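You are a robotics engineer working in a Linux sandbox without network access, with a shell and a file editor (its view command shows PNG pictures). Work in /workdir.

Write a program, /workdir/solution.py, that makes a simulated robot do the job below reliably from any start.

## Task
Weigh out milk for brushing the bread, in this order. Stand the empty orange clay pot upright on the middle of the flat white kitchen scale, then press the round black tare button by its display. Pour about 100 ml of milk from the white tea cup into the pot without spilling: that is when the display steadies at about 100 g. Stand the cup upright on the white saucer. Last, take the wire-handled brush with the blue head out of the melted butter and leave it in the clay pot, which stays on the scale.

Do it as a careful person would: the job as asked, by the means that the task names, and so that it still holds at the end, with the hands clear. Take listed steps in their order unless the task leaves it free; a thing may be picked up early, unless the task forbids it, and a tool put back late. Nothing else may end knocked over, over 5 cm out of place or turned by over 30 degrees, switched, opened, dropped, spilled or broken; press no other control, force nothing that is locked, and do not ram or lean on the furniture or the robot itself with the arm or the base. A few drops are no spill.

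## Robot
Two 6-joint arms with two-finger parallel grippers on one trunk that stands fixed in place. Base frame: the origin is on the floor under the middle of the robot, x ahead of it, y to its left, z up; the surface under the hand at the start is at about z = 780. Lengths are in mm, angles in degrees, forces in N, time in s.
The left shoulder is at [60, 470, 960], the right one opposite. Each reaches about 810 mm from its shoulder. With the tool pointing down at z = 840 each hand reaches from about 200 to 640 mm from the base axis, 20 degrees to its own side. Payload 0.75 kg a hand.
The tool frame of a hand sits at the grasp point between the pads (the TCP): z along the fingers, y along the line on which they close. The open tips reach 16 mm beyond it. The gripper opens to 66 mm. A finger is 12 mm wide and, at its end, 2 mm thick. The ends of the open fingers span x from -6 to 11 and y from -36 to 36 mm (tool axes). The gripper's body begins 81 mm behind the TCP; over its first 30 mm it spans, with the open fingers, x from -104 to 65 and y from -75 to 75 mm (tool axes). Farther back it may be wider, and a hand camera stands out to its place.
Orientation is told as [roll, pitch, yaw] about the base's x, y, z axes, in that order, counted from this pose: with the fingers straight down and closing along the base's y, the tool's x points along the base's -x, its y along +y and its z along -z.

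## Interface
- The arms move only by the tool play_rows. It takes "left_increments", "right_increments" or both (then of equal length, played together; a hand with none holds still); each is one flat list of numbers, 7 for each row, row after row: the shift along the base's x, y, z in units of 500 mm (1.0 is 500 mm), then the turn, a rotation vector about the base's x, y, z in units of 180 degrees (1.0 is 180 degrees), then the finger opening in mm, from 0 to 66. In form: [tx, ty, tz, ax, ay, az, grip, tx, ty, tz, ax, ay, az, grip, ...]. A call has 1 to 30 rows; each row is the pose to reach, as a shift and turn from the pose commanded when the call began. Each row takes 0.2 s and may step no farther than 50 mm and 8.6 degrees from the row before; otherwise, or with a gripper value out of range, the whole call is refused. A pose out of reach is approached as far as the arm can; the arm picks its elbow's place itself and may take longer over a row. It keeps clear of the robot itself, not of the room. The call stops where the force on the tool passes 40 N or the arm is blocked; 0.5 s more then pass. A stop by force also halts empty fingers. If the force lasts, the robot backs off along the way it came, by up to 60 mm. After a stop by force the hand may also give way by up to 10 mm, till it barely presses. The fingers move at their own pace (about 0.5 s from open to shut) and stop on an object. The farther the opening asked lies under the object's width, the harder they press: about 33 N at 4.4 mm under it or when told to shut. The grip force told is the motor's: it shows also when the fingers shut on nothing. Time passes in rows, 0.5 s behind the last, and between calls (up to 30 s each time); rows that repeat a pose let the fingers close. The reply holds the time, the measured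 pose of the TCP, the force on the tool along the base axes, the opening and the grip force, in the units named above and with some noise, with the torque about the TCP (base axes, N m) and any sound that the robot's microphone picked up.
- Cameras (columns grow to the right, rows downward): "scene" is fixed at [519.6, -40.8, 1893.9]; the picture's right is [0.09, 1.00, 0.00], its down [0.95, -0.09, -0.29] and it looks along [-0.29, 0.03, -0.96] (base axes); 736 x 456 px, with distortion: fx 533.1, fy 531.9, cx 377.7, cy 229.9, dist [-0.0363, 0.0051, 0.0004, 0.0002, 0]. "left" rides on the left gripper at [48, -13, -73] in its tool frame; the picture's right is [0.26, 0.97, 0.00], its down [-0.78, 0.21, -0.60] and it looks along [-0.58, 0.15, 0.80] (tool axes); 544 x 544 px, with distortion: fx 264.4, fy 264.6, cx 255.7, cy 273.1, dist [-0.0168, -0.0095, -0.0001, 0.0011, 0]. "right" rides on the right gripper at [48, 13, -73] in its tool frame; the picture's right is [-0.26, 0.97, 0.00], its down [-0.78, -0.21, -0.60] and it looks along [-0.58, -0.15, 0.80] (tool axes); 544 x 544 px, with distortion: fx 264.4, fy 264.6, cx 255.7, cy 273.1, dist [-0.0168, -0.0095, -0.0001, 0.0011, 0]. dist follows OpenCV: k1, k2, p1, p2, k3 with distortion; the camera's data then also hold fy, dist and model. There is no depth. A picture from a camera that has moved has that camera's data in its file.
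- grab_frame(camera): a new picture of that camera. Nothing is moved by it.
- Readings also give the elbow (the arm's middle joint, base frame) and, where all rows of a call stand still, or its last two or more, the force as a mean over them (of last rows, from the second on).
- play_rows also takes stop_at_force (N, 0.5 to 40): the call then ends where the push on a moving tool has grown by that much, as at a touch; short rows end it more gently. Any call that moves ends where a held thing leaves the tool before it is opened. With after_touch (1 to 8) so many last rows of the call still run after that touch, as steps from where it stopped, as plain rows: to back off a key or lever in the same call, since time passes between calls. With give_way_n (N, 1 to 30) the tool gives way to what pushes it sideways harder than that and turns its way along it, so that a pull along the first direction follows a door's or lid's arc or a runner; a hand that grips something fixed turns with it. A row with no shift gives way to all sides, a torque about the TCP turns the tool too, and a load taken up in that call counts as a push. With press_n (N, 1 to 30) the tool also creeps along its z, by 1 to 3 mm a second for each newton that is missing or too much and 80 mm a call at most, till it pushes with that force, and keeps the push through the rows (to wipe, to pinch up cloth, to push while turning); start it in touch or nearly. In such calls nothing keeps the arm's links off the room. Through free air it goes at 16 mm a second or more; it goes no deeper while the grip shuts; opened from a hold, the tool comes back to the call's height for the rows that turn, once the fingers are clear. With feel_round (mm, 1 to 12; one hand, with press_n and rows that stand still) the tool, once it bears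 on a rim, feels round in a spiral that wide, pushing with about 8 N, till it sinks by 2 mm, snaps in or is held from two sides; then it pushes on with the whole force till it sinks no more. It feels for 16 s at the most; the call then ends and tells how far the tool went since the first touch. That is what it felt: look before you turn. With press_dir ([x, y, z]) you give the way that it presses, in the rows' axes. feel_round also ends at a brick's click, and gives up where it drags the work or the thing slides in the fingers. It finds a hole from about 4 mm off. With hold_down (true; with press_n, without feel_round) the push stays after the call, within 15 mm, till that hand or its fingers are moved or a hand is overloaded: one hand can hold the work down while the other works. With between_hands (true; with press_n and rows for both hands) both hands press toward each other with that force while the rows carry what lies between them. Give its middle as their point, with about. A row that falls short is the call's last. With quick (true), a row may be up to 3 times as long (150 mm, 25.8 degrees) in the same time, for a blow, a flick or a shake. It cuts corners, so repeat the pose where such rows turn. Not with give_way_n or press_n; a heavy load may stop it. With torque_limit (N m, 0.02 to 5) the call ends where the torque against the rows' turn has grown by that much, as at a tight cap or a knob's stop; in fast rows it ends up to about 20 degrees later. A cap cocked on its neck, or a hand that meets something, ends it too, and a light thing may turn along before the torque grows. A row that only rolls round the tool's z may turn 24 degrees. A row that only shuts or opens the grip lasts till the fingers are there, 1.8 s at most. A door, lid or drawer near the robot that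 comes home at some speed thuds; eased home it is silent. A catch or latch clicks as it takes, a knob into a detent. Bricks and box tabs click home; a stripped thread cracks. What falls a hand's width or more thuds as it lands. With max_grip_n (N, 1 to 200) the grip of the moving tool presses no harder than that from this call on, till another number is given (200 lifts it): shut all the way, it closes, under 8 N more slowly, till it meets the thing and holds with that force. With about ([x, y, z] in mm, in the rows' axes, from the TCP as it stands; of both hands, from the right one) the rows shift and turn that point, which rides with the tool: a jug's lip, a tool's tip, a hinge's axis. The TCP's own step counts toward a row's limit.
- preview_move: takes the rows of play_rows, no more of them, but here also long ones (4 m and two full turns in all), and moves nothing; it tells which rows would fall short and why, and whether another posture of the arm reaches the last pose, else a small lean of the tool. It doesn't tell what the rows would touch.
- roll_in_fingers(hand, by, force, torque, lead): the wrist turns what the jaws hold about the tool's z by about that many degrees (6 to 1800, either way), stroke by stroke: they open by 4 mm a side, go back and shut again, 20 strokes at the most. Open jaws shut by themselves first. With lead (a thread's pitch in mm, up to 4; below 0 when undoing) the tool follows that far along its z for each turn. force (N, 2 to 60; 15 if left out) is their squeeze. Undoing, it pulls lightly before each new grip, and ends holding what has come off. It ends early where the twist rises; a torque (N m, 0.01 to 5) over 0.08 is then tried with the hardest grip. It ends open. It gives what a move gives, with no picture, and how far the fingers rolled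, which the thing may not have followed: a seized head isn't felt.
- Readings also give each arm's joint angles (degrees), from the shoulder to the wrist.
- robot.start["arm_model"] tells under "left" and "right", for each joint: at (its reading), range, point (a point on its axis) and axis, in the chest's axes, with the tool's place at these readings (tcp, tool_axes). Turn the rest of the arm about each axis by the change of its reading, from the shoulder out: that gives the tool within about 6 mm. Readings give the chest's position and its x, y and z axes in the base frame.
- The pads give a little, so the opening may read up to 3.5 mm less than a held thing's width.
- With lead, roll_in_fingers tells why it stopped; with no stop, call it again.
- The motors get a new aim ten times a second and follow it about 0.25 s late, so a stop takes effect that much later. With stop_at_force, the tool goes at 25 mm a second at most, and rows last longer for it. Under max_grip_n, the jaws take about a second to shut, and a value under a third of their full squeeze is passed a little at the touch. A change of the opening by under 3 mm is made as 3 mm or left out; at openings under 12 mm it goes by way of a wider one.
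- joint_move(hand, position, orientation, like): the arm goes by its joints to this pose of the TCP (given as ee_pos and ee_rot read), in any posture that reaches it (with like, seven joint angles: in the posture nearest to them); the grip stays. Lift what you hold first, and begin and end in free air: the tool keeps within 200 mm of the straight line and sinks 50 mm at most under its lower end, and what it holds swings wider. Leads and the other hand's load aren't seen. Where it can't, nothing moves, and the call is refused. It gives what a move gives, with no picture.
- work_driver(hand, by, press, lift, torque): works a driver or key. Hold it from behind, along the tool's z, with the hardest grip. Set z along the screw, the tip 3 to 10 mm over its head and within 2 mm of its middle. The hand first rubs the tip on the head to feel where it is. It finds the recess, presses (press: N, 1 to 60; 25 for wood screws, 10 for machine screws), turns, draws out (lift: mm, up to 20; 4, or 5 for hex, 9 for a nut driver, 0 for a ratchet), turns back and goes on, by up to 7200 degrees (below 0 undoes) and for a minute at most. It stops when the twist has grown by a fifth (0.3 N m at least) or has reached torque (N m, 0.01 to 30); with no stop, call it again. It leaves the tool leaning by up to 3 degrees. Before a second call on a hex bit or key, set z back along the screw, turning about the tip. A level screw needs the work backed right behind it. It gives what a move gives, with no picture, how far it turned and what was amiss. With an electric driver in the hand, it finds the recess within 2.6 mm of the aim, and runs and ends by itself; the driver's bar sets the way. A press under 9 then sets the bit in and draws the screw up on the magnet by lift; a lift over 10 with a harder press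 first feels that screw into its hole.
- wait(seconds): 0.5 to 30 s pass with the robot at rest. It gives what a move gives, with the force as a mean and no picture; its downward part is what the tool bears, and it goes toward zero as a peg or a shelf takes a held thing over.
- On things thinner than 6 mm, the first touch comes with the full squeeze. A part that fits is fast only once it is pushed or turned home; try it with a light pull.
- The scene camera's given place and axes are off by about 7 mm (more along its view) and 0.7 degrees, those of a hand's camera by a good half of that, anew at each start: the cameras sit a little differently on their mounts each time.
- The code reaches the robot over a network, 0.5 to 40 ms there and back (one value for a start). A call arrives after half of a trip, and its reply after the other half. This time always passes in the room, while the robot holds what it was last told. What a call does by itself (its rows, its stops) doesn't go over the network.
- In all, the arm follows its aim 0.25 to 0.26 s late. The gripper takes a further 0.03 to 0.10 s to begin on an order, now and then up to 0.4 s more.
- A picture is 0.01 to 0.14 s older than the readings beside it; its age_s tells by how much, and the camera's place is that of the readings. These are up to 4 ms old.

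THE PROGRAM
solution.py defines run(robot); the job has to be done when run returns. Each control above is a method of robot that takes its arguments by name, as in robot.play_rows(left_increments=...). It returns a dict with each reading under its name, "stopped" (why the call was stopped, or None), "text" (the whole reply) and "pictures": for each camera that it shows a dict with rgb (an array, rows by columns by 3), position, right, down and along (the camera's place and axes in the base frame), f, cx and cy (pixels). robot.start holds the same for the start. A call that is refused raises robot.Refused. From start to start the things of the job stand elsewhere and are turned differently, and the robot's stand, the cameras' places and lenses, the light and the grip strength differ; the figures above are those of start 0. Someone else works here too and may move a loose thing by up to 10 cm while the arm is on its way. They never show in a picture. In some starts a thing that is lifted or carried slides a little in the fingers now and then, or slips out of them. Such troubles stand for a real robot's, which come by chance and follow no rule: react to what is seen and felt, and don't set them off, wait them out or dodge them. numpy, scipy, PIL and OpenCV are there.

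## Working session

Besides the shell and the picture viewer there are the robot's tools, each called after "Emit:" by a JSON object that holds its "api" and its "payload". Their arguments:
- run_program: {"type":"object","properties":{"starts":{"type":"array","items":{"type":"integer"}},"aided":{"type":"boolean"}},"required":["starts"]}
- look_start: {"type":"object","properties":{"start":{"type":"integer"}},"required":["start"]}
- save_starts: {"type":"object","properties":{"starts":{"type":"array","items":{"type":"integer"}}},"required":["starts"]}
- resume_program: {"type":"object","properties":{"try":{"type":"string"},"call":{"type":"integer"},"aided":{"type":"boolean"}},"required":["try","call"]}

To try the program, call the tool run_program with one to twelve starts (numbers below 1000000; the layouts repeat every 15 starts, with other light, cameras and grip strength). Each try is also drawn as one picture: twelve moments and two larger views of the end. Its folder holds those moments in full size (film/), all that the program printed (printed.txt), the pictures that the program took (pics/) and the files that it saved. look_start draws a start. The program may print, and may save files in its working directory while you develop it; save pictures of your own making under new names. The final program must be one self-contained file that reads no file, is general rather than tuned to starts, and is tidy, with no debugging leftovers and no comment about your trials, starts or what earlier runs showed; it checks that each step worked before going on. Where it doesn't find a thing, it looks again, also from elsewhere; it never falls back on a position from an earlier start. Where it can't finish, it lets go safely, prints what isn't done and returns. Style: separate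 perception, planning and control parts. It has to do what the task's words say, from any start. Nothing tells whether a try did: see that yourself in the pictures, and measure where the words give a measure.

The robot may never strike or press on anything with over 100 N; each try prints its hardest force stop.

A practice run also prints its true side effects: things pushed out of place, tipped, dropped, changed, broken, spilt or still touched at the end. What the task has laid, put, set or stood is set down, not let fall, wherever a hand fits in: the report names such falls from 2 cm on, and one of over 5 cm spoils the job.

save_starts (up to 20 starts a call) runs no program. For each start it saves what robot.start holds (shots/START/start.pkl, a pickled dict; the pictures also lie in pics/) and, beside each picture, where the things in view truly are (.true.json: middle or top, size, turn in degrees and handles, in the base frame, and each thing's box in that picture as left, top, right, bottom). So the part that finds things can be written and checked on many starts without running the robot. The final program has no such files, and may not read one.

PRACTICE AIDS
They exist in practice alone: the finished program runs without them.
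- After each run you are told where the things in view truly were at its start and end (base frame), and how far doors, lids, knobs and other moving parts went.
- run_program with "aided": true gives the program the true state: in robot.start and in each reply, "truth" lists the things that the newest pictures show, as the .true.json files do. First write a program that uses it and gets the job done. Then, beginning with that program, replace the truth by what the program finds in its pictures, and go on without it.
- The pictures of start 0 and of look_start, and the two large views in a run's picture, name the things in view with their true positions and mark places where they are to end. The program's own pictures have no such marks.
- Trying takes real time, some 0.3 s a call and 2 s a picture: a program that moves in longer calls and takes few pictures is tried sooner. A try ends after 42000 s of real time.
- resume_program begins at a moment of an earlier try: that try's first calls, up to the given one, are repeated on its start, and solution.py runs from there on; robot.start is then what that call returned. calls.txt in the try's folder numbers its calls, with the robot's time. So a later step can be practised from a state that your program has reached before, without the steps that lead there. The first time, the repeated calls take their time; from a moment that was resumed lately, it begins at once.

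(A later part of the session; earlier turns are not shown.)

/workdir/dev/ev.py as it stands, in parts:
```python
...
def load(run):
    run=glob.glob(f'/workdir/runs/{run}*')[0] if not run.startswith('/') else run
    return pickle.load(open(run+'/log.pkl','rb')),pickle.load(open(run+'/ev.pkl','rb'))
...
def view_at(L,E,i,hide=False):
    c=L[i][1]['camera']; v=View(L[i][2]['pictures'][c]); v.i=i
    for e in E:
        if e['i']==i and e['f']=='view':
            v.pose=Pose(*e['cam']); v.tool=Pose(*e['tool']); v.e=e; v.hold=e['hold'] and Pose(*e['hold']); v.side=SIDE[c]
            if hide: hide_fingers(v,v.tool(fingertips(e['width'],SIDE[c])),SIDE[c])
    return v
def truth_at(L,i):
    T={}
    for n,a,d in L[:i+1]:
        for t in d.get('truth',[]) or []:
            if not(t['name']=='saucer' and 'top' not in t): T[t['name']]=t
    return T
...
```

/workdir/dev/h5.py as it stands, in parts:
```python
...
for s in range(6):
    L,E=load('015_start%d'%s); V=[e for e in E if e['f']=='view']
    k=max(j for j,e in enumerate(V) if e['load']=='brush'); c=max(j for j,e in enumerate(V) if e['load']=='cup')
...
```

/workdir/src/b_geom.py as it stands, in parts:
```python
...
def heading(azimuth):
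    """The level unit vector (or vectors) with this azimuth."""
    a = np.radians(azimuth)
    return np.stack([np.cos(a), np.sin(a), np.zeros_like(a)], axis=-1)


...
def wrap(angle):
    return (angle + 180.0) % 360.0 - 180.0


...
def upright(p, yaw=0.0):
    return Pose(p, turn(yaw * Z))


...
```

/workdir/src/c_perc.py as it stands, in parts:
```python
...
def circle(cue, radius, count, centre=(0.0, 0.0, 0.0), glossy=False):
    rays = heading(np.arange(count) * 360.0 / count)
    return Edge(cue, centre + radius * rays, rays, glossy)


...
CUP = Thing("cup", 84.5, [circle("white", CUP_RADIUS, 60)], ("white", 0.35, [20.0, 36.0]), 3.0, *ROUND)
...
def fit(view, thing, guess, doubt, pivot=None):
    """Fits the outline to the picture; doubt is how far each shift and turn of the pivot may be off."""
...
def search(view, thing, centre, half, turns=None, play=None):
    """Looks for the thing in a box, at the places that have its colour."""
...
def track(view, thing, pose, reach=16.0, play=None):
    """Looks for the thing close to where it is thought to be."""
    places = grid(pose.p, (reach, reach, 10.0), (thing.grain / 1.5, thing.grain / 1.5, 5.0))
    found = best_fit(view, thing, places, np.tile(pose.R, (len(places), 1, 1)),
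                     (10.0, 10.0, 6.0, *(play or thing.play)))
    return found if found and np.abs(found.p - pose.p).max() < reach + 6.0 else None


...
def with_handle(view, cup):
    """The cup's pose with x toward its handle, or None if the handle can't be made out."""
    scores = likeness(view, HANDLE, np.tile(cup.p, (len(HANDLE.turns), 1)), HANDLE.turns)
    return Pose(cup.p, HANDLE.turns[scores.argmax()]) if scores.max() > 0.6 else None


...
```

View /workdir/view/a.png

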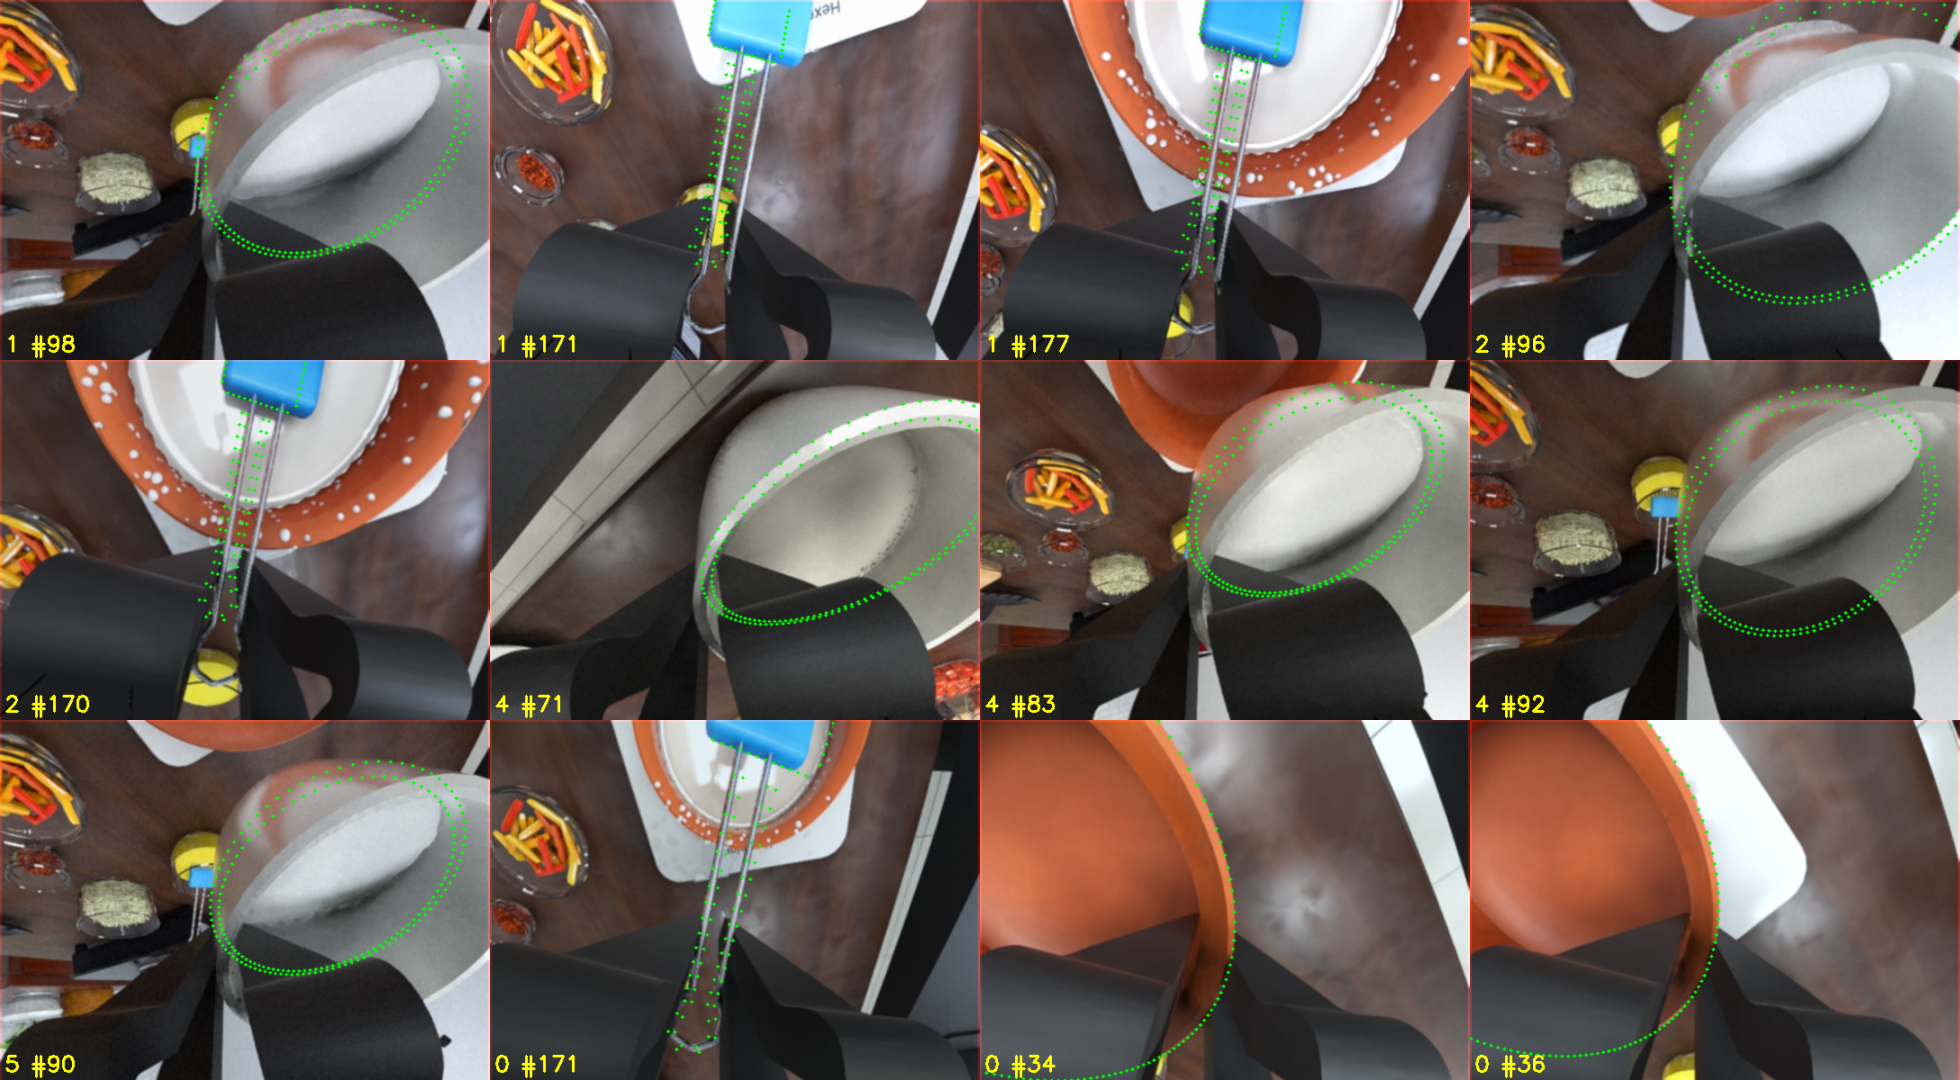

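```bash
cd /workdir/dev; cat > h6.py <<'E'
from ev import *
def cupaxis(T): c=T['tea cup']; return np.r_[c['centre'][:2],c['centre'][2]+41.5]-17.7*heading(c['yaw'])
M={'CUP':CUP,'gl2':replace(CUP,edges=[circle("white", r, 60, glossy=True) for r in (43.6, 40.4)],grain=2.0),
 'mix':replace(CUP,edges=[circle("white", 43.8, 60),circle("white", 40.4, 60, glossy=True)],grain=2.0)}
def q(v,th,p,u):
    if p is None: return '      None              '
    f=fit(v,th,p,(1,1,1,.1,.1,.1)); return '%3.0f%3.0f%3.0f m%.2f/%.2f    '%(*(p.p-u),f.match,f.visible)
for s in range(6):
    L,E=load('015_start%d'%s); V=[e for e in E if e['f']=='view']
    a=min(j for j,e in enumerate(V) if e['load']=='cup'); c=max(j for j,e in enumerate(V) if e['load']=='cup')
    for j,kind in ((a-3,'s'),(a-2,'t'),(a-1,'t'),(c+1,'t'),(c+2,'s'),(c+3,'s'),(c+4,'s')):
        i=V[j]['i']; v=view_at(L,E,i,True); T=truth_at(L,i); u=cupaxis(T); out=''
        for n,th in M.items():
            t0=time.time(); p=search(v,th,u+[4,-4,5],(140,140,20)) if kind=='s' else track(v,th,upright(u+[4,-4,3])); out+=n+q(v,th,p,u)+'%.1fs | '%(time.time()-t0)
        h=with_handle(v,p) if p and kind=='s' else None
        print(s,'table ' if j<a else 'saucer',kind,out,h and '%.0f'%wrap(h.yaw-T['tea cup']['yaw']))
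E
python h6.py
```

```text
0 table  s CUP  4 -1  1 m1.00/1.00    0.3s | gl2  4 -1  3 m0.98/1.00    0.7s | mix  4 -1  2 m0.99/1.00    0.6s |  -1
0 table  t CUP  1 -2  3 m1.00/0.73    0.1s | gl2  1 -1  4 m1.00/0.78    0.2s | mix  1 -1  3 m1.00/0.79    0.1s |  None
0 table  t CUP  1 -1  2 m1.00/0.70    0.1s | gl2  1 -0  3 m0.97/0.72    0.1s | mix  1 -1  3 m0.96/0.71    0.2s |  None
0 saucer t CUP -3  1  3 m0.83/0.80    0.1s | gl2 -3  1  4 m0.90/0.80    0.2s | mix -3  1  3 m0.92/0.80    0.2s |  None
0 saucer s CUP -2 -8  2 m0.93/1.00    0.2s | gl2 -2 -8 12 m0.72/1.00    0.6s | mix -2 -8  3 m0.94/1.00    0.6s |  1
0 saucer s CUP -2 -5  2 m1.00/1.00    0.2s | gl2 -3 -5  3 m0.98/1.00    0.5s | mix -2 -5  3 m0.98/1.00    0.6s |  -2
0 saucer s CUP -3-10  2 m0.87/1.00    0.2s | gl2 -4-10  4 m0.93/1.00    0.6s | mix -4-10  3 m0.93/1.00    0.6s |  -2
1 table  s CUP  1 -1  1 m1.00/1.00    0.2s | gl2  1 -1  3 m0.97/1.00    0.8s | mix  1 -1  2 m0.96/1.00    0.7s |  -2
1 table  t CUP -1 -6  2 m1.00/0.83    0.1s | gl2 -1 -6  3 m1.00/0.84    0.1s | mix -1 -6  3 m0.99/0.84    0.1s |  None
1 table  t CUP -0 -7  2 m1.00/0.72    0.1s | gl2 -1 -6  3 m0.95/0.71    0.1s | mix -0 -6  3 m0.95/0.71    0.1s |  None
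1 saucer t CUP  1  3  2 m0.83/0.78    0.1s | gl2  1  3  3 m0.91/0.79    0.1s | mix  1  3  3 m0.91/0.79    0.1s |  None
1 saucer s CUP  1  0  0 m0.98/1.00    0.2s | gl2  1  0  2 m0.97/1.00    0.7s | mix  1  0  2 m0.97/1.00    0.6s |  -2
1 saucer s CUP  3 -1 -0 m0.98/1.00    0.2s | gl2  2 -1  1 m0.99/1.00    0.4s | mix  2 -1  1 m0.99/1.00    0.5s |  -2
1 saucer s CUP  2 -2  0 m0.95/1.00    0.2s | gl2  1 -2  2 m0.97/1.00    0.5s | mix  2 -2  1 m0.97/1.00    0.5s |  -2
2 table  s CUP  0 -4  1 m1.00/1.00    0.2s | gl2 -0 -3  3 m0.93/1.00    0.7s | mix  0 -3  2 m0.95/1.00    0.8s |  0
2 table  t CUP -1 -1  3 m1.00/0.83    0.1s | gl2 -1 -2  4 m0.94/0.83    0.1s | mix -1 -2  4 m0.94/0.83    0.1s |  None
2 table  t CUP -1 -3  2 m0.86/0.73    0.1s | gl2      None              0.1s | mix -1 -3  3 m0.83/0.72    0.1s |  None
2 saucer t CUP -0  4  2 m0.82/0.82    0.1s | gl2  0  4  3 m0.88/0.80    0.2s | mix  0  4  3 m0.89/0.81    0.1s |  None
2 saucer s CUP -4  3 -0 m0.98/1.00    0.2s | gl2 -4  3  1 m0.96/1.00    0.8s | mix -4  3  1 m0.96/1.00    0.8s |  0
2 saucer s CUP -1  2 -3 m0.95/1.00    0.2s | gl2 -2  2 -2 m0.97/1.00    0.6s | mix -2  2 -2 m0.97/1.00    0.7s |  -3
2 saucer s CUP -5  2 -3 m0.85/1.00    0.2s | gl2 -5  2 -2 m0.93/1.00    0.6s | mix -5  2 -3 m0.93/1.00    0.6s |  -3
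3 table  s CUP  8 -2  3 m1.00/1.00    0.2s | gl2  8 -2  5 m1.00/1.00    0.7s | mix  8 -2  4 m1.00/1.00    0.6s |  -0
3 table  t CUP  0 -3  3 m0.98/0.82    0.1s | gl2  1 -3  4 m0.98/0.81    0.1s | mix  1 -3  4 m0.98/0.81    0.1s |  None
3 table  t CUP  0 -2  3 m1.00/0.73    0.1s | gl2  1 -2  4 m0.97/0.72    0.1s | mix  1 -2  3 m0.99/0.72    0.1s |  None
3 saucer t CUP -7  1  6 m0.61/0.82    0.1s | gl2 -5  2  8 m0.69/0.82    0.1s | mix -5  2  5 m0.91/0.82    0.1s |  None
3 saucer s CUP -6 -7  4 m0.98/1.00    0.2s | gl2 -6 -7  5 m0.93/1.00    0.7s | mix -6 -7  4 m0.96/1.00    0.7s |  2
3 saucer s CUP -4  3  1 m0.98/1.00    0.2s | gl2 -6  3  6 m0.81/1.00    0.5s | mix -5  3  2 m0.96/1.00    0.6s |  -1
3 saucer s CUP -8 -4  2 m0.72/1.00    0.2s | gl2 -8 -4  2 m0.85/1.00    0.7s | mix -8 -4  2 m0.85/1.00    0.7s |  -1
4 table  s CUP -3  7 -0 m1.00/1.00    0.2s | gl2 -4  7  2 m0.98/1.00    0.4s | mix -3  7  1 m0.98/1.00    0.3s |  -0
4 table  t CUP -3  0 -1 m1.00/0.83    0.1s | gl2 -3  0 -0 m0.96/0.83    0.2s | mix -3  0 -1 m0.96/0.83    0.1s |  None
4 table  t CUP -1  1 -1 m1.00/0.70    0.1s | gl2 -2  1  0 m0.95/0.70    0.1s | mix -2  1 -0 m0.95/0.70    0.1s |  None
4 saucer t CUP  2  1  3 m0.73/0.73    0.1s | gl2  2  2 -5 m0.75/0.74    0.1s | mix  2  1  2 m0.80/0.72    0.1s |  None
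4 saucer s CUP  5  0 -2 m1.00/1.00    0.2s | gl2  5  0 -0 m1.00/1.00    0.5s | mix  5  0 -1 m1.00/1.00    0.6s |  -4
4 saucer s CUP  5 -3  9 m0.97/1.00    0.2s | gl2  0 -2 17 m0.83/1.00    0.5s | mix  5 -3  7 m0.99/1.00    0.5s |  -10
4 saucer s CUP  4 -1  7 m0.82/1.00    0.2s | gl2  5 -3  5 m0.91/1.00    0.7s | mix  5 -3  4 m0.92/1.00    0.6s |  -7
5 table  s CUP  3  1  1 m1.00/1.00    0.2s | gl2  3  1  4 m0.98/1.00    0.6s | mix  3  1  3 m0.97/1.00    0.6s |  -1
5 table  t CUP  2 -2  2 m1.00/0.83    0.1s | gl2  1 -2  3 m0.99/0.83    0.1s | mix  1 -2  2 m0.99/0.83    0.1s |  None
5 table  t CUP  2 -3  2 m1.00/0.72    0.1s | gl2  2 -3  3 m0.93/0.72    0.2s | mix  2 -3  3 m0.93/0.72    0.1s |  None
5 saucer t CUP  2  5  2 m0.84/0.75    0.1s | gl2  2  5  3 m0.90/0.75    0.1s | mix  2  5  2 m0.91/0.75    0.1s |  None
5 saucer s CUP  4  3 -0 m0.98/1.00    0.2s | gl2  3  3  2 m0.98/1.00    0.6s | mix  3  3  1 m0.97/1.00    0.5s |  -1
5 saucer s CUP  3  8  4 m0.98/1.00    0.2s | gl2  2  8  5 m0.99/1.00    0.4s | mix  2  8  4 m0.99/1.00    0.4s |  -4
5 saucer s CUP  2  5  2 m0.97/1.00    0.2s | gl2  2  4  4 m0.97/1.00    0.6s | mix  2  5  3 m0.98/1.00    0.5s |  -1
```

```bash
cd /workdir; wc -l src/*.py dev/tail.py; cat dev/mk.sh; cat src/a_head.py src/b_geom.py
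```

```text
   12 src/a_head.py
  144 src/b_geom.py
  376 src/c_perc.py
  168 src/d_plan.py
  222 src/e_ctrl.py
  321 src/f_job.py
   86 dev/tail.py
 1329 total
#!/bin/bash
cd /workdir; cat src/[a-f]_*.py $1 > solution.py; python -c "import ast;ast.parse(open('solution.py').read())"
"""Weigh out 100 g of milk into the clay pot and leave the basting brush in it.

Parts: geometry, perception, planning, control and the job itself.
Lengths are in mm, angles in degrees, weights in g, times in s.
"""
from dataclasses import dataclass, replace
from itertools import product

import cv2
import numpy as np
from scipy import ndimage
from scipy.spatial.transform import Rotation

# =============================================================================
# Geometry
# =============================================================================

X, Y, Z = np.eye(3)


def turn(vector):
    """The rotation matrix of a rotation vector."""
    return Rotation.from_rotvec(vector, degrees=True).as_matrix()


def turn_of(matrix):
    """The rotation vector of a rotation matrix."""
    return Rotation.from_matrix(matrix).as_rotvec(degrees=True)


def squared_up(matrix):
    """The rotation matrix that is nearest to the given one."""
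    return Rotation.from_matrix(matrix).as_matrix()


def heading(azimuth):
    """The level unit vector (or vectors) with this azimuth."""
    a = np.radians(azimuth)
    return np.stack([np.cos(a), np.sin(a), np.zeros_like(a)], axis=-1)


def azimuth_of(vector):
    return float(np.degrees(np.arctan2(vector[1], vector[0])))


def wrap(angle):
    return (angle + 180.0) % 360.0 - 180.0


def unit(vector):
    return vector / (np.linalg.norm(vector, axis=-1, keepdims=True) + 1e-12)


def level_distance(a, b):
    return float(np.hypot(a[0] - b[0], a[1] - b[1]))


class Pose:
    """A rigid placement: position p and axes R (as columns)."""

    def __init__(self, p=(0.0, 0.0, 0.0), R=None):
        self.p = np.array(p, float)
        self.R = np.eye(3) if R is None else np.array(R, float)

    def __matmul__(self, other):
        return Pose(self.p + self.R @ other.p, self.R @ other.R)

    def __call__(self, points):
        return np.asarray(points, float) @ self.R.T + self.p

    def inverse(self):
        return Pose(-self.R.T @ self.p, self.R.T)

    def shifted(self, shift):
        return Pose(self.p + shift, self.R)

    def nudged(self, six):
        """Shifted by six[:3] and turned about its own origin by six[3:]."""
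        return Pose(self.p + six[:3], turn(six[3:]) @ self.R)

    def toward(self, other, share):
        return self.nudged(share * self.gap_to(other))

    def gap_to(self, other):
        return np.r_[other.p - self.p, turn_of(other.R @ self.R.T)]

    @property
    def yaw(self):
        return azimuth_of(self.R[:, 0])

    @property
    def lean(self):
        """The angle between its z axis and the vertical."""
        return float(np.degrees(np.arccos(np.clip(self.R[2, 2], -1.0, 1.0))))


def upright(p, yaw=0.0):
    return Pose(p, turn(yaw * Z))


FINGERS_DOWN = np.diag([-1.0, 1.0, -1.0])


def fingers_down(p, yaw=0.0):
    return Pose(p, turn(yaw * Z) @ FINGERS_DOWN)


class Linkage:
    """An arm's kinematics: swing, shoulder, elbow and a roll-pitch-roll wrist."""

    FLANGE = np.array([[0.0, 0.0, 1.0], [0.0, 1.0, 0.0], [-1.0, 0.0, 0.0]])

    def __init__(self, model, chest):
        points = np.array(model["point"]) + chest
        self.shoulder, elbow, wrist = points[1], points[3], points[5]
        upper = elbow - self.shoulder
        self.lengths = (np.linalg.norm(upper), np.linalg.norm(wrist - elbow),
                        np.linalg.norm(np.array(model["tcp"]) + chest - wrist))
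        outward = heading(azimuth_of(wrist - self.shoulder))
        self.crank = np.degrees(np.arctan2(upper @ outward, upper[2])) - model["at"][1]
        self.limits = np.array(model["range"])[[0, 1, 3, 4, 5, 6]]

    def forearm_axes(self, q):
        return Rotation.from_euler("ZY", [q[0], q[1] + q[2] - 90.0], degrees=True).as_matrix()

    def elbow(self, q):
        slope = np.radians(q[1] + self.crank)
        return self.shoulder + self.lengths[0] * (np.sin(slope) * heading(q[0]) + np.cos(slope) * Z)

    def pose(self, q):
        forearm = self.forearm_axes(q)
        R = forearm @ Rotation.from_euler("XYX", q[3:], degrees=True).as_matrix() @ self.FLANGE
        return Pose(self.elbow(q) + self.lengths[1] * forearm[:, 0] + self.lengths[2] * R[:, 2], R)

    def wrist(self, pose):
        return pose.p - self.lengths[2] * pose.R[:, 2]

    def joints(self, pose):
        """The elbow-up joint angles that come nearest to the pose."""
        upper, fore, _ = self.lengths
        arm = self.wrist(pose) - self.shoulder
        span = np.clip(np.linalg.norm(arm), 50.0, upper + fore - 0.1)
        rise = np.degrees(np.arctan2(arm[2], np.hypot(arm[0], arm[1])))
        at_shoulder = np.degrees(np.arccos((upper ** 2 + span ** 2 - fore ** 2) / (2 * upper * span)))
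        at_wrist = np.degrees(np.arccos((fore ** 2 + span ** 2 - upper ** 2) / (2 * fore * span)))
        shoulder = 90.0 - rise - at_shoulder - self.crank
        q = [azimuth_of(arm), shoulder, 90.0 - rise + at_wrist - shoulder]
        hand = self.forearm_axes(q).T @ pose.R @ self.FLANGE.T
        return np.r_[q, Rotation.from_matrix(hand).as_euler("XYX", degrees=True)]

    def margin(self, pose):
        """How far the arm is from a full stretch and from its joints' ends; it should be above 0."""
        q = self.joints(pose)
        spare = sum(self.lengths[:2]) - np.linalg.norm(self.wrist(pose) - self.shoulder)
        ends = np.minimum(q - self.limits[:, 0], self.limits[:, 1] - q).min()
        return float(min((spare - 25.0) / 2, ends - 8.0, q[4] - 12.0))
```

```bash
cd /workdir; cat src/c_perc.py | head -420
```

```text
# =============================================================================
# Perception
# =============================================================================

TABLE = 780.0

# Each cue maps a picture to a value that is high on one kind of surface.
CUES = {
    "white": lambda r, g, b: np.minimum(np.minimum(r, g), b),
    "dark": lambda r, g, b: 1.0 - r,
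    "orange": lambda r, g, b: 1.5 * (r - b),
    "blue": lambda r, g, b: b - r,
}


class View:
    """A picture with its lens, its place, and the part that the fingers leave free."""

    def __init__(self, picture):
        self.rgb = cv2.GaussianBlur(picture["rgb"].astype(np.float32) / 255.0, (0, 0), 0.7)
        self.focal = np.array([picture["f"], picture["fy"]])
        self.centre = np.array([picture["cx"], picture["cy"]])
        self.distortion = np.array(picture["dist"], float)
        axes = np.array([picture["right"], picture["down"], picture["along"]]).T
        self.pose = Pose(picture["position"], squared_up(axes))
        self.free = np.pad(np.ones(np.array(self.rgb.shape[:2]) - 4, np.uint8), 2)
        self.cues = {}

    def pixels(self, points):
        local = self.pose.inverse()(points)
        x, y = np.moveaxis(np.clip(local[..., :2] / np.maximum(local[..., 2:], 1e-3), -1.8, 1.8), -1, 0)
        k1, k2, p1, p2, k3 = self.distortion
        rr = np.minimum(x * x + y * y, 2.8)
        gain = 1 + rr * (k1 + rr * (k2 + rr * k3))
        bent = [x * gain + 2 * p1 * x * y + p2 * (rr + 2 * x * x),
                y * gain + 2 * p2 * x * y + p1 * (rr + 2 * y * y)]
        return np.stack(bent, axis=-1) * self.focal + self.centre

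    def ray(self, pixel):
        bent = ((pixel - self.centre) / self.focal).reshape(1, 1, 2)
        return self.pose.R @ unit(np.append(cv2.undistortPoints(bent, np.eye(3), self.distortion), 1.0))

    def sample(self, cue, pixels):
        """The cue's value at the pixels, and whether each of them can be seen."""
        if cue not in self.cues:
            self.cues[cue] = CUES[cue](*np.moveaxis(self.rgb, -1, 0))
        at = [pixels[..., 1], pixels[..., 0]]
        return (ndimage.map_coordinates(self.cues[cue], at, order=1, mode="nearest"),
                ndimage.map_coordinates(self.free, at, order=0) > 0)


# --- The hand's own fingers ---------------------------------------------------

def fingertips(width, side):
    """The two fingertip corners that the hand's camera sees, the nearer first, in the tool frame."""
    return np.array([[6.0, -side * width / 2, 16.0], [6.0, side * width / 2, 16.0]])


def finger_wedges(side):
    """For each finger, the two directions in the picture between which it runs from its tip."""
    return 90.0 + side * np.array([[93.0, 15.0], [-70.0, 5.0]])


def hide_fingers(view, tips, side):
    for apex, (first, last) in zip(view.pixels(tips), finger_wedges(side)):
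        wedge = np.vstack([apex, apex + 1000 * heading(np.linspace(first, last, 4))[:, :2]])
        corners = [wedge.round().astype(np.int32)]
        cv2.fillPoly(view.free, corners, 0)
        cv2.polylines(view.free, corners, True, 0, 16)


def camera_place(view, tips, side):
    """Where the camera truly is, from its dark fingertips seen against white; or None."""
    patch = grid(np.zeros(3), (40, 40, 0), 1.0)[:, :2].reshape(81, 81, 2)
    normal, moment = np.zeros((3, 3)), np.zeros(3)
    for tip, wedge in zip(tips, finger_wedges(side)):
        pixels = view.pixels(tip) + patch
        value, _ = view.sample("white", pixels)
        low, high = np.percentile(value, [2, 80])
        labels, count = ndimage.label(value < 0.6 * low + 0.4 * high)
        if high - low < 0.2 or count == 0:
            return None
        finger = pixels[labels == 1 + np.bincount(labels.ravel())[1:].argmax()]
        apex = finger[np.argsort(finger @ heading(wedge.mean())[:2])[:4]].mean(axis=0)
        across = np.eye(3) - np.outer(view.ray(apex), view.ray(apex))
        normal, moment = normal + across, moment + across @ tip
    place = np.linalg.solve(normal, moment)
    return place if np.linalg.norm(place - view.pose.p) < 16.0 else None


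# --- What the things look like ------------------------------------------------

@dataclass
class Edge:
    """Points of an outline, level in a thing's frame, with the directions in which a cue falls."""
    cue: str
    points: np.ndarray
    outward: np.ndarray
    glossy: bool = False    # a glossy edge may just as well rise as fall

    def fall(self, inner, outer):
        return np.abs(inner - outer) if self.glossy else inner - outer


def circle(cue, radius, count, centre=(0.0, 0.0, 0.0), glossy=False):
    rays = heading(np.arange(count) * 360.0 / count)
    return Edge(cue, centre + radius * rays, rays, glossy)


def lines(cue, ends, step, z=0.0):
    """Straight edges, each given by its two ends; the cue is high on their left."""
    points, outward = [], []
    for a, b in np.dstack([ends, np.full((len(ends), 2), z)]):
        count = max(int(np.linalg.norm(b - a) / step), 1)
        points += [a + (b - a) * (k + 0.5) / count for k in range(count)]
        outward += [np.cross(unit(b - a), Z)] * count
    return Edge(cue, np.array(points), np.array(outward))


def rectangle(cue, centre, half, cut, step):
    """The edge of a rectangle, without the last `cut` mm at each corner."""
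    a, b = half
    sides = np.array([[(a, cut - b), (a, b - cut)], [(a - cut, b), (cut - a, b)]])
    return lines(cue, np.vstack([sides, -sides]) + centre[:2], step, centre[2])


def wire(cue, half_way, thickness, step):
    """Both sides of a wire that runs along the corners and back along their mirror image."""
    corners = np.vstack([half_way, np.array(half_way)[-2::-1] * (1, -1)])
    middle = lines(cue, np.stack([corners[:-1], corners[1:]], axis=1), step)
    outward = np.vstack([middle.outward, -middle.outward])
    return Edge(cue, np.tile(middle.points, (2, 1)) + thickness / 2 * outward, outward)


def attitudes(yaws, slopes=(0.0,)):
    return np.array([turn(yaw * Z) @ turn(-slope * Y) for yaw, slope in product(yaws, slopes)])


@dataclass
class Thing:
    """What a thing looks like, about an origin that is `height` above the surface under it."""
    name: str
    height: float
    edges: list
    colour: tuple           # a cue, its least value, and the radii round the origin that have it
    grain: float            # the step of the coarse search
    turns: np.ndarray       # the attitudes in which it may be found
    play: tuple             # how far a coarse attitude may be off, about each axis


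POT_RADIUS, CUP_RADIUS = 60.3, 44.2
PAN = np.array([0.0, 18.0, 0.0])
BUTTON = np.array([54.8, -86.0, 2.7])
DISPLAY, DISPLAY_HALF = np.array([0.0, -86.0, 2.3]), (29.9, 11.9)
ROUND = (attitudes([0.0]), (0.7, 0.7, 0.01))

POT = Thing("pot", 62.0, [circle("orange", POT_RADIUS, 60)], ("orange", 0.4, [52.0, 56.0]), 4.0, *ROUND)
CUP = Thing("cup", 84.5, [circle("white", CUP_RADIUS, 60)], ("white", 0.35, [20.0, 36.0]), 3.0, *ROUND)
SAUCER = Thing("saucer", 12.0, [circle("white", 70.3, 60)], ("white", 0.45, [25.0, 58.0]), 4.0, *ROUND)
HANDLE = Thing("cup's handle", CUP.height,
               [lines("white", [[(54, -4.5), (74, -4.5)], [(74, 4.5), (54, 4.5)]], 2.0, z=-35.0)],
               CUP.colour, 4.0, attitudes(range(0, 360, 3)), ROUND[1])
CONTROLS = [rectangle("dark", DISPLAY, DISPLAY_HALF, 2.0, 6.0), circle("dark", 9.0, 12, BUTTON)]
SCALE = Thing("scale", 17.5, [rectangle("white", np.zeros(3), (85.0, 110.0), 20.0, 9.0), *CONTROLS],
              ("white", 0.4, [40.0, 72.0]), 6.0, attitudes(range(0, 360, 6)), (0.7, 0.7, 8.0))
PANEL = Thing("scale's display", SCALE.height,
              [lines("white", [[(-85, -30), (-85, -90)], [(-65, -110), (65, -110)], [(85, -90), (85, -50)]], 7.0),
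               *CONTROLS], SCALE.colour, 4.5, SCALE.turns, (2.5, 2.5, 2.5))
BRUSH = Thing("brush", 27.0,
              [lines("blue", [[(-12, -17), (12, -17)], [(14.5, -15), (14.5, 15)], [(12, 17), (-12, 17)]], 2.5),
               wire("white", [(18, 5), (93.5, 4.2), (100.5, 8), (108.5, 7.5), (113.5, 0)], 2.6, 5.0)],
              ("blue", 0.15, [6.0, 12.0]), 2.5, attitudes(range(0, 360, 3), range(0, 49, 12)), (5.0, 6.0, 4.0))
HEAD = replace(BRUSH, edges=BRUSH.edges[:1])
CLOSE_UPS = {
    "pot": replace(POT, edges=[circle("orange", POT_RADIUS, 150)], grain=2.0),
    "cup": replace(CUP, edges=[circle("white", radius, 120, glossy=True) for radius in (43.4, 40.4)], grain=1.2),
    "brush": replace(HEAD, grain=2.0),
}


# --- Finding them ---------------------------------------------------------------

def grid(centre, half, step):
    axes = [np.arange(-(h // s), h // s + 1) * s for h, s in zip(half, np.broadcast_to(step, 3))]
    return centre + np.stack(np.meshgrid(*axes), axis=-1).reshape(-1, 3)


def has_colour(view, thing, places):
    cue, least, radii = thing.colour
    points = np.vstack([circle(cue, radius, 7).points for radius in radii])
    value, free = view.sample(cue, view.pixels(places[:, None] + points))
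    return (((value > least) & free).sum(axis=1) >= 0.8 * free.sum(axis=1)) & (free.mean(axis=1) > 0.2)


def likeness(view, thing, places, turns):
    """For each place with its attitude, how much the picture looks like the thing there, up to 1."""
    total = seen = 0.0
    for edge in thing.edges:
        sides = np.stack([edge.points + s * thing.grain * edge.outward for s in (-0.8, 0.8)])
        points = places[:, None, None] + sides @ turns.transpose(0, 2, 1)[:, None]
        value, free = view.sample(edge.cue, view.pixels(points))
        free = free.all(axis=1)
        total = total + (np.tanh(edge.fall(value[:, 0], value[:, 1]) / 0.12) * free).sum(axis=1)
        seen = seen + free.sum(axis=1)
    return total / (0.7 * seen + 0.3 * sum(len(edge.points) for edge in thing.edges))


def likely_poses(view, thing, places, turns, count=3):
    """The best few matches among the places with their attitudes that differ from one another."""
    scores = [score for k in range(0, len(places), 1000)
              for score in likeness(view, thing, places[k:k + 1000], turns[k:k + 1000])]
    best = []
    for k in np.argsort(scores)[::-1][:200]:
        pose = Pose(places[k], turns[k])
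        if len(best) < count and all(np.abs(pose.gap_to(other)).max() > 3 * thing.grain for other in best):
            best.append(pose)
    return best


def trace(view, edge, pose, reach):
    """Looks across the edge, up to `reach` mm away, for where the picture has it."""
    pixels = view.pixels(pose(edge.points))
    along = unit(view.pixels(pose(edge.points + np.cross(Z, edge.outward))) - pixels)
    out = view.pixels(pose(edge.points + edge.outward)) - pixels
    across = out - along * (out * along).sum(axis=1, keepdims=True)
    span = np.maximum(reach * np.linalg.norm(across, axis=1), 2.0)[:, None]
    across, shares = unit(across), np.linspace(-1.0, 1.0, 33)
    probes = pixels[:, None] + (span * shares)[..., None] * across[:, None]
    inner, free = view.sample(edge.cue, probes - across[:, None])
    outer, _ = view.sample(edge.cue, probes + across[:, None])
    fall = edge.fall(inner, outer)
    peaks = np.pad((fall[:, 1:-1] >= fall[:, :-2]) & (fall[:, 1:-1] > fall[:, 2:]), ((0, 0), (1, 1)))
    merit = peaks * (fall > 0.035) * np.sqrt(np.abs(fall)) * np.exp(-shares ** 2)
    best, rows = merit.argmax(axis=1), np.arange(len(pixels))
    seen = free[:, 16]
    return probes[rows, best], across, seen, seen & free[rows, best] & (merit[rows, best] > 0)


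@dataclass
class Sighting:
    pose: Pose
    match: float            # the share of the visible outline that the picture confirms
    visible: float          # the share of the outline that is in view


def fit(view, thing, guess, doubt, pivot=None):
    """Fits the outline to the picture; doubt is how far each shift and turn of the pivot may be off."""
    guess = Pose(guess.p, squared_up(guess.R))
    pivot = pivot or guess
    local = pivot.inverse() @ guess
    points = np.vstack([edge.points for edge in thing.edges])
    stiffness, change = np.diag(1.0 / np.array(doubt) ** 2), np.zeros(6)

    def pose(six):
        return pivot @ Pose().nudged(six) @ local

    for reach in np.array([2.0, 1.4, 1.0, 0.6, 0.4]) * thing.grain:
        traces = [trace(view, edge, pose(change), reach) for edge in thing.edges]
        hits, across, seen, found = (np.concatenate(part) for part in zip(*traces))

        def miss(six):
            return ((view.pixels(pose(six)(points)) - hits) * across).sum(axis=1)

        for _ in range(3):
            misses = miss(change)
            slope = np.array([miss(change + 0.01 * step) - misses for step in np.eye(6)]).T / 0.01
            spread = max(1.5 * np.median(np.abs(misses[found])), 0.4) if found.any() else 1.0
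            weighted = slope.T * (found / (spread ** 2 + misses ** 2))
            change -= np.linalg.solve(weighted @ slope + stiffness, weighted @ misses + stiffness @ change)
    tolerance = 1.0 + 0.5 * view.focal[0] / np.linalg.norm(guess(points) - view.pose.p, axis=1)
    confirmed = found & (np.abs(miss(change)) < tolerance)
    return Sighting(pose(change), confirmed.sum() / max(seen.sum(), 1), seen.mean())


def best_fit(view, thing, places, turns, doubt, pivot=None):
    """The pose of the thing near one of the places with their attitudes, or None if it isn't there."""
    fits = [fit(view, thing, pose, doubt, pivot) for pose in likely_poses(view, thing, places, turns)]
    fits = [one for one in fits if one.match > 0.6 and one.match * one.visible > 0.15]
    return max(fits, key=lambda one: one.match * (0.5 + one.visible)).pose if fits else None


def search(view, thing, centre, half, turns=None, play=None):
    """Looks for the thing in a box, at the places that have its colour."""
    turns = thing.turns if turns is None else turns
    places = grid(centre, half, (thing.grain, thing.grain, 10.0))
    places = places[has_colour(view, thing, places)]
    return best_fit(view, thing, np.repeat(places, len(turns), axis=0), np.tile(turns, (len(places), 1, 1)),
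                    (30.0, 30.0, 6.0 + half[2] / 3, *(play or thing.play)))


def track(view, thing, pose, reach=16.0, play=None):
    """Looks for the thing close to where it is thought to be."""
    places = grid(pose.p, (reach, reach, 10.0), (thing.grain / 1.5, thing.grain / 1.5, 5.0))
    found = best_fit(view, thing, places, np.tile(pose.R, (len(places), 1, 1)),
                     (10.0, 10.0, 6.0, *(play or thing.play)))
    return found if found and np.abs(found.p - pose.p).max() < reach + 6.0 else None


def track_held(view, thing, tool, pose):
    """Looks for a thing that may have slid or swung between the fingers, which hide most of it."""
    local, thing = tool.inverse() @ pose, CLOSE_UPS[thing.name]
    poses = [tool @ Pose([x, 0.0, z], turn(swing * Y)) @ local
             for x, z, swing in product(range(-9, 10, 3), range(-6, 34, 3), range(-12, 13, 4))]
    likely = likely_poses(view, thing, np.array([p.p for p in poses]), np.array([p.R for p in poses]), 5)
    best = max((fit(view, thing, guess, (4.0, 1.5, 4.0, 3.0, 4.0, 3.0), tool) for guess in likely),
               key=lambda one: one.match * one.visible)
    return best.pose if best.match * best.visible > 0.15 else None


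def with_handle(view, cup):
    """The cup's pose with x toward its handle, or None if the handle can't be made out."""
    scores = likeness(view, HANDLE, np.tile(cup.p, (len(HANDLE.turns), 1)), HANDLE.turns)
    return Pose(cup.p, HANDLE.turns[scores.argmax()]) if scores.max() > 0.6 else None


# --- Reading the display ----------------------------------------------------------

# The pen strokes of the display's type, in hundredths of its size.
STROKES = {
    "0": "24,4 16,9 11,22 11,49 16,61 28,65 39,61 44,49 44,23 39,9 30,4 24,4",
    "1": "12,56 30,65 30,6 | 11,5 48,5",
    "2": "11,55 18,63 32,64 41,60 44,49 40,39 16,18 9,5 46,6",
    "3": "11,55 19,63 34,64 43,57 42,44 26,34 43,28 46,15 38,5 18,5 9,15",
    "4": "40,4 40,64 31,61 6,20 50,19",
    "5": "43,64 13,64 12,35 31,41 43,35 46,18 38,6 20,5 10,14",
    "6": "43,58 35,64 20,63 11,49 12,18 19,6 32,4 43,9 46,24 42,36 32,39 10,33",
    "7": "10,64 46,64 29,31 24,20 22,4",
    "8": "21,34 11,50 15,62 30,65 43,59 43,44 22,34 10,26 12,9 28,3 43,8 47,23 34,38",
    "9": "12,12 22,4 37,7 45,23 44,53 37,62 25,65 14,60 10,48 13,34 22,29 41,33",
    "g": "47,48 46,-7 38,-15 23,-16 13,-10 | 47,43 25,48 14,45 10,28 14,9 23,5 47,11",
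    "-": "9,26 24,26",
}
ADVANCES = {"g": 61.1, "-": 33.3, " ": 27.8, **dict.fromkeys("0123456789", 55.6)}


class DisplayReader:
    """Reads the scale by comparing its display with a drawing of every weight."""

    WEIGHTS = np.arange(-9, 600)
    SPOTS = grid(np.zeros(3), (28.0, 10.0, 0.0), 1.0)

    def __init__(self):
        ink = np.array([self.drawn(f"{weight} g") for weight in self.WEIGHTS])
        x, y, _ = (self.SPOTS / np.append(DISPLAY_HALF, 1.0)).T
        self.shading = np.linalg.qr(np.c_[x ** 0, x, y, x * x, x ** 30, y ** 16])[0]
        self.drawings = [self.contrast(ndimage.gaussian_filter(ink, (0, 0.6 * blur, blur)).reshape(len(ink), -1))
                         for blur in (0.7, 1.1, 1.6)]

    @staticmethod
    def drawn(text):
        """The ink of the text at each spot. The pen is a quarter wider than high."""
        length = sum(ADVANCES[letter] for letter in text)
        size = min(0.215, 51.4 / length)
        canvas, start = np.zeros((21 * 10, 57 * 8), np.uint8), -length / 2
        for letter in text:
            for stroke in STROKES[letter].split("|") if letter in STROKES else ():
                corners = np.array([corner.split(",") for corner in stroke.split()], float) + (start, -24.0)
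                corners = (corners * size + (28.5, 10.5)) * (8, 10) - 0.5
                cv2.polylines(canvas, [corners.round().astype(np.int32)], False, 255, round(100 * size))
            start += ADVANCES[letter]
        return cv2.resize(canvas, (57, 21), interpolation=cv2.INTER_AREA).astype(float)

    def contrast(self, patches):
        return unit(patches - patches @ self.shading @ self.shading.T)

    def read(self, view, scale):
        """The weight shown, or None if it isn't clear."""
        shifts = grid(DISPLAY, (1.5, 1.0, 0.0), 0.5)
        patches, free = view.sample("dark", view.pixels(scale(shifts[:, None] + self.SPOTS)))
        patches = self.contrast(patches)
        scores = np.max([(drawings @ patches.T).max(axis=1) for drawings in self.drawings], axis=0)
        second, best = np.sort(scores)[-2:]
        clear = free.all() and best > 0.85 and 1.0 - second > 1.15 * (1.0 - best)
        return int(self.WEIGHTS[scores.argmax()]) if clear else None
```

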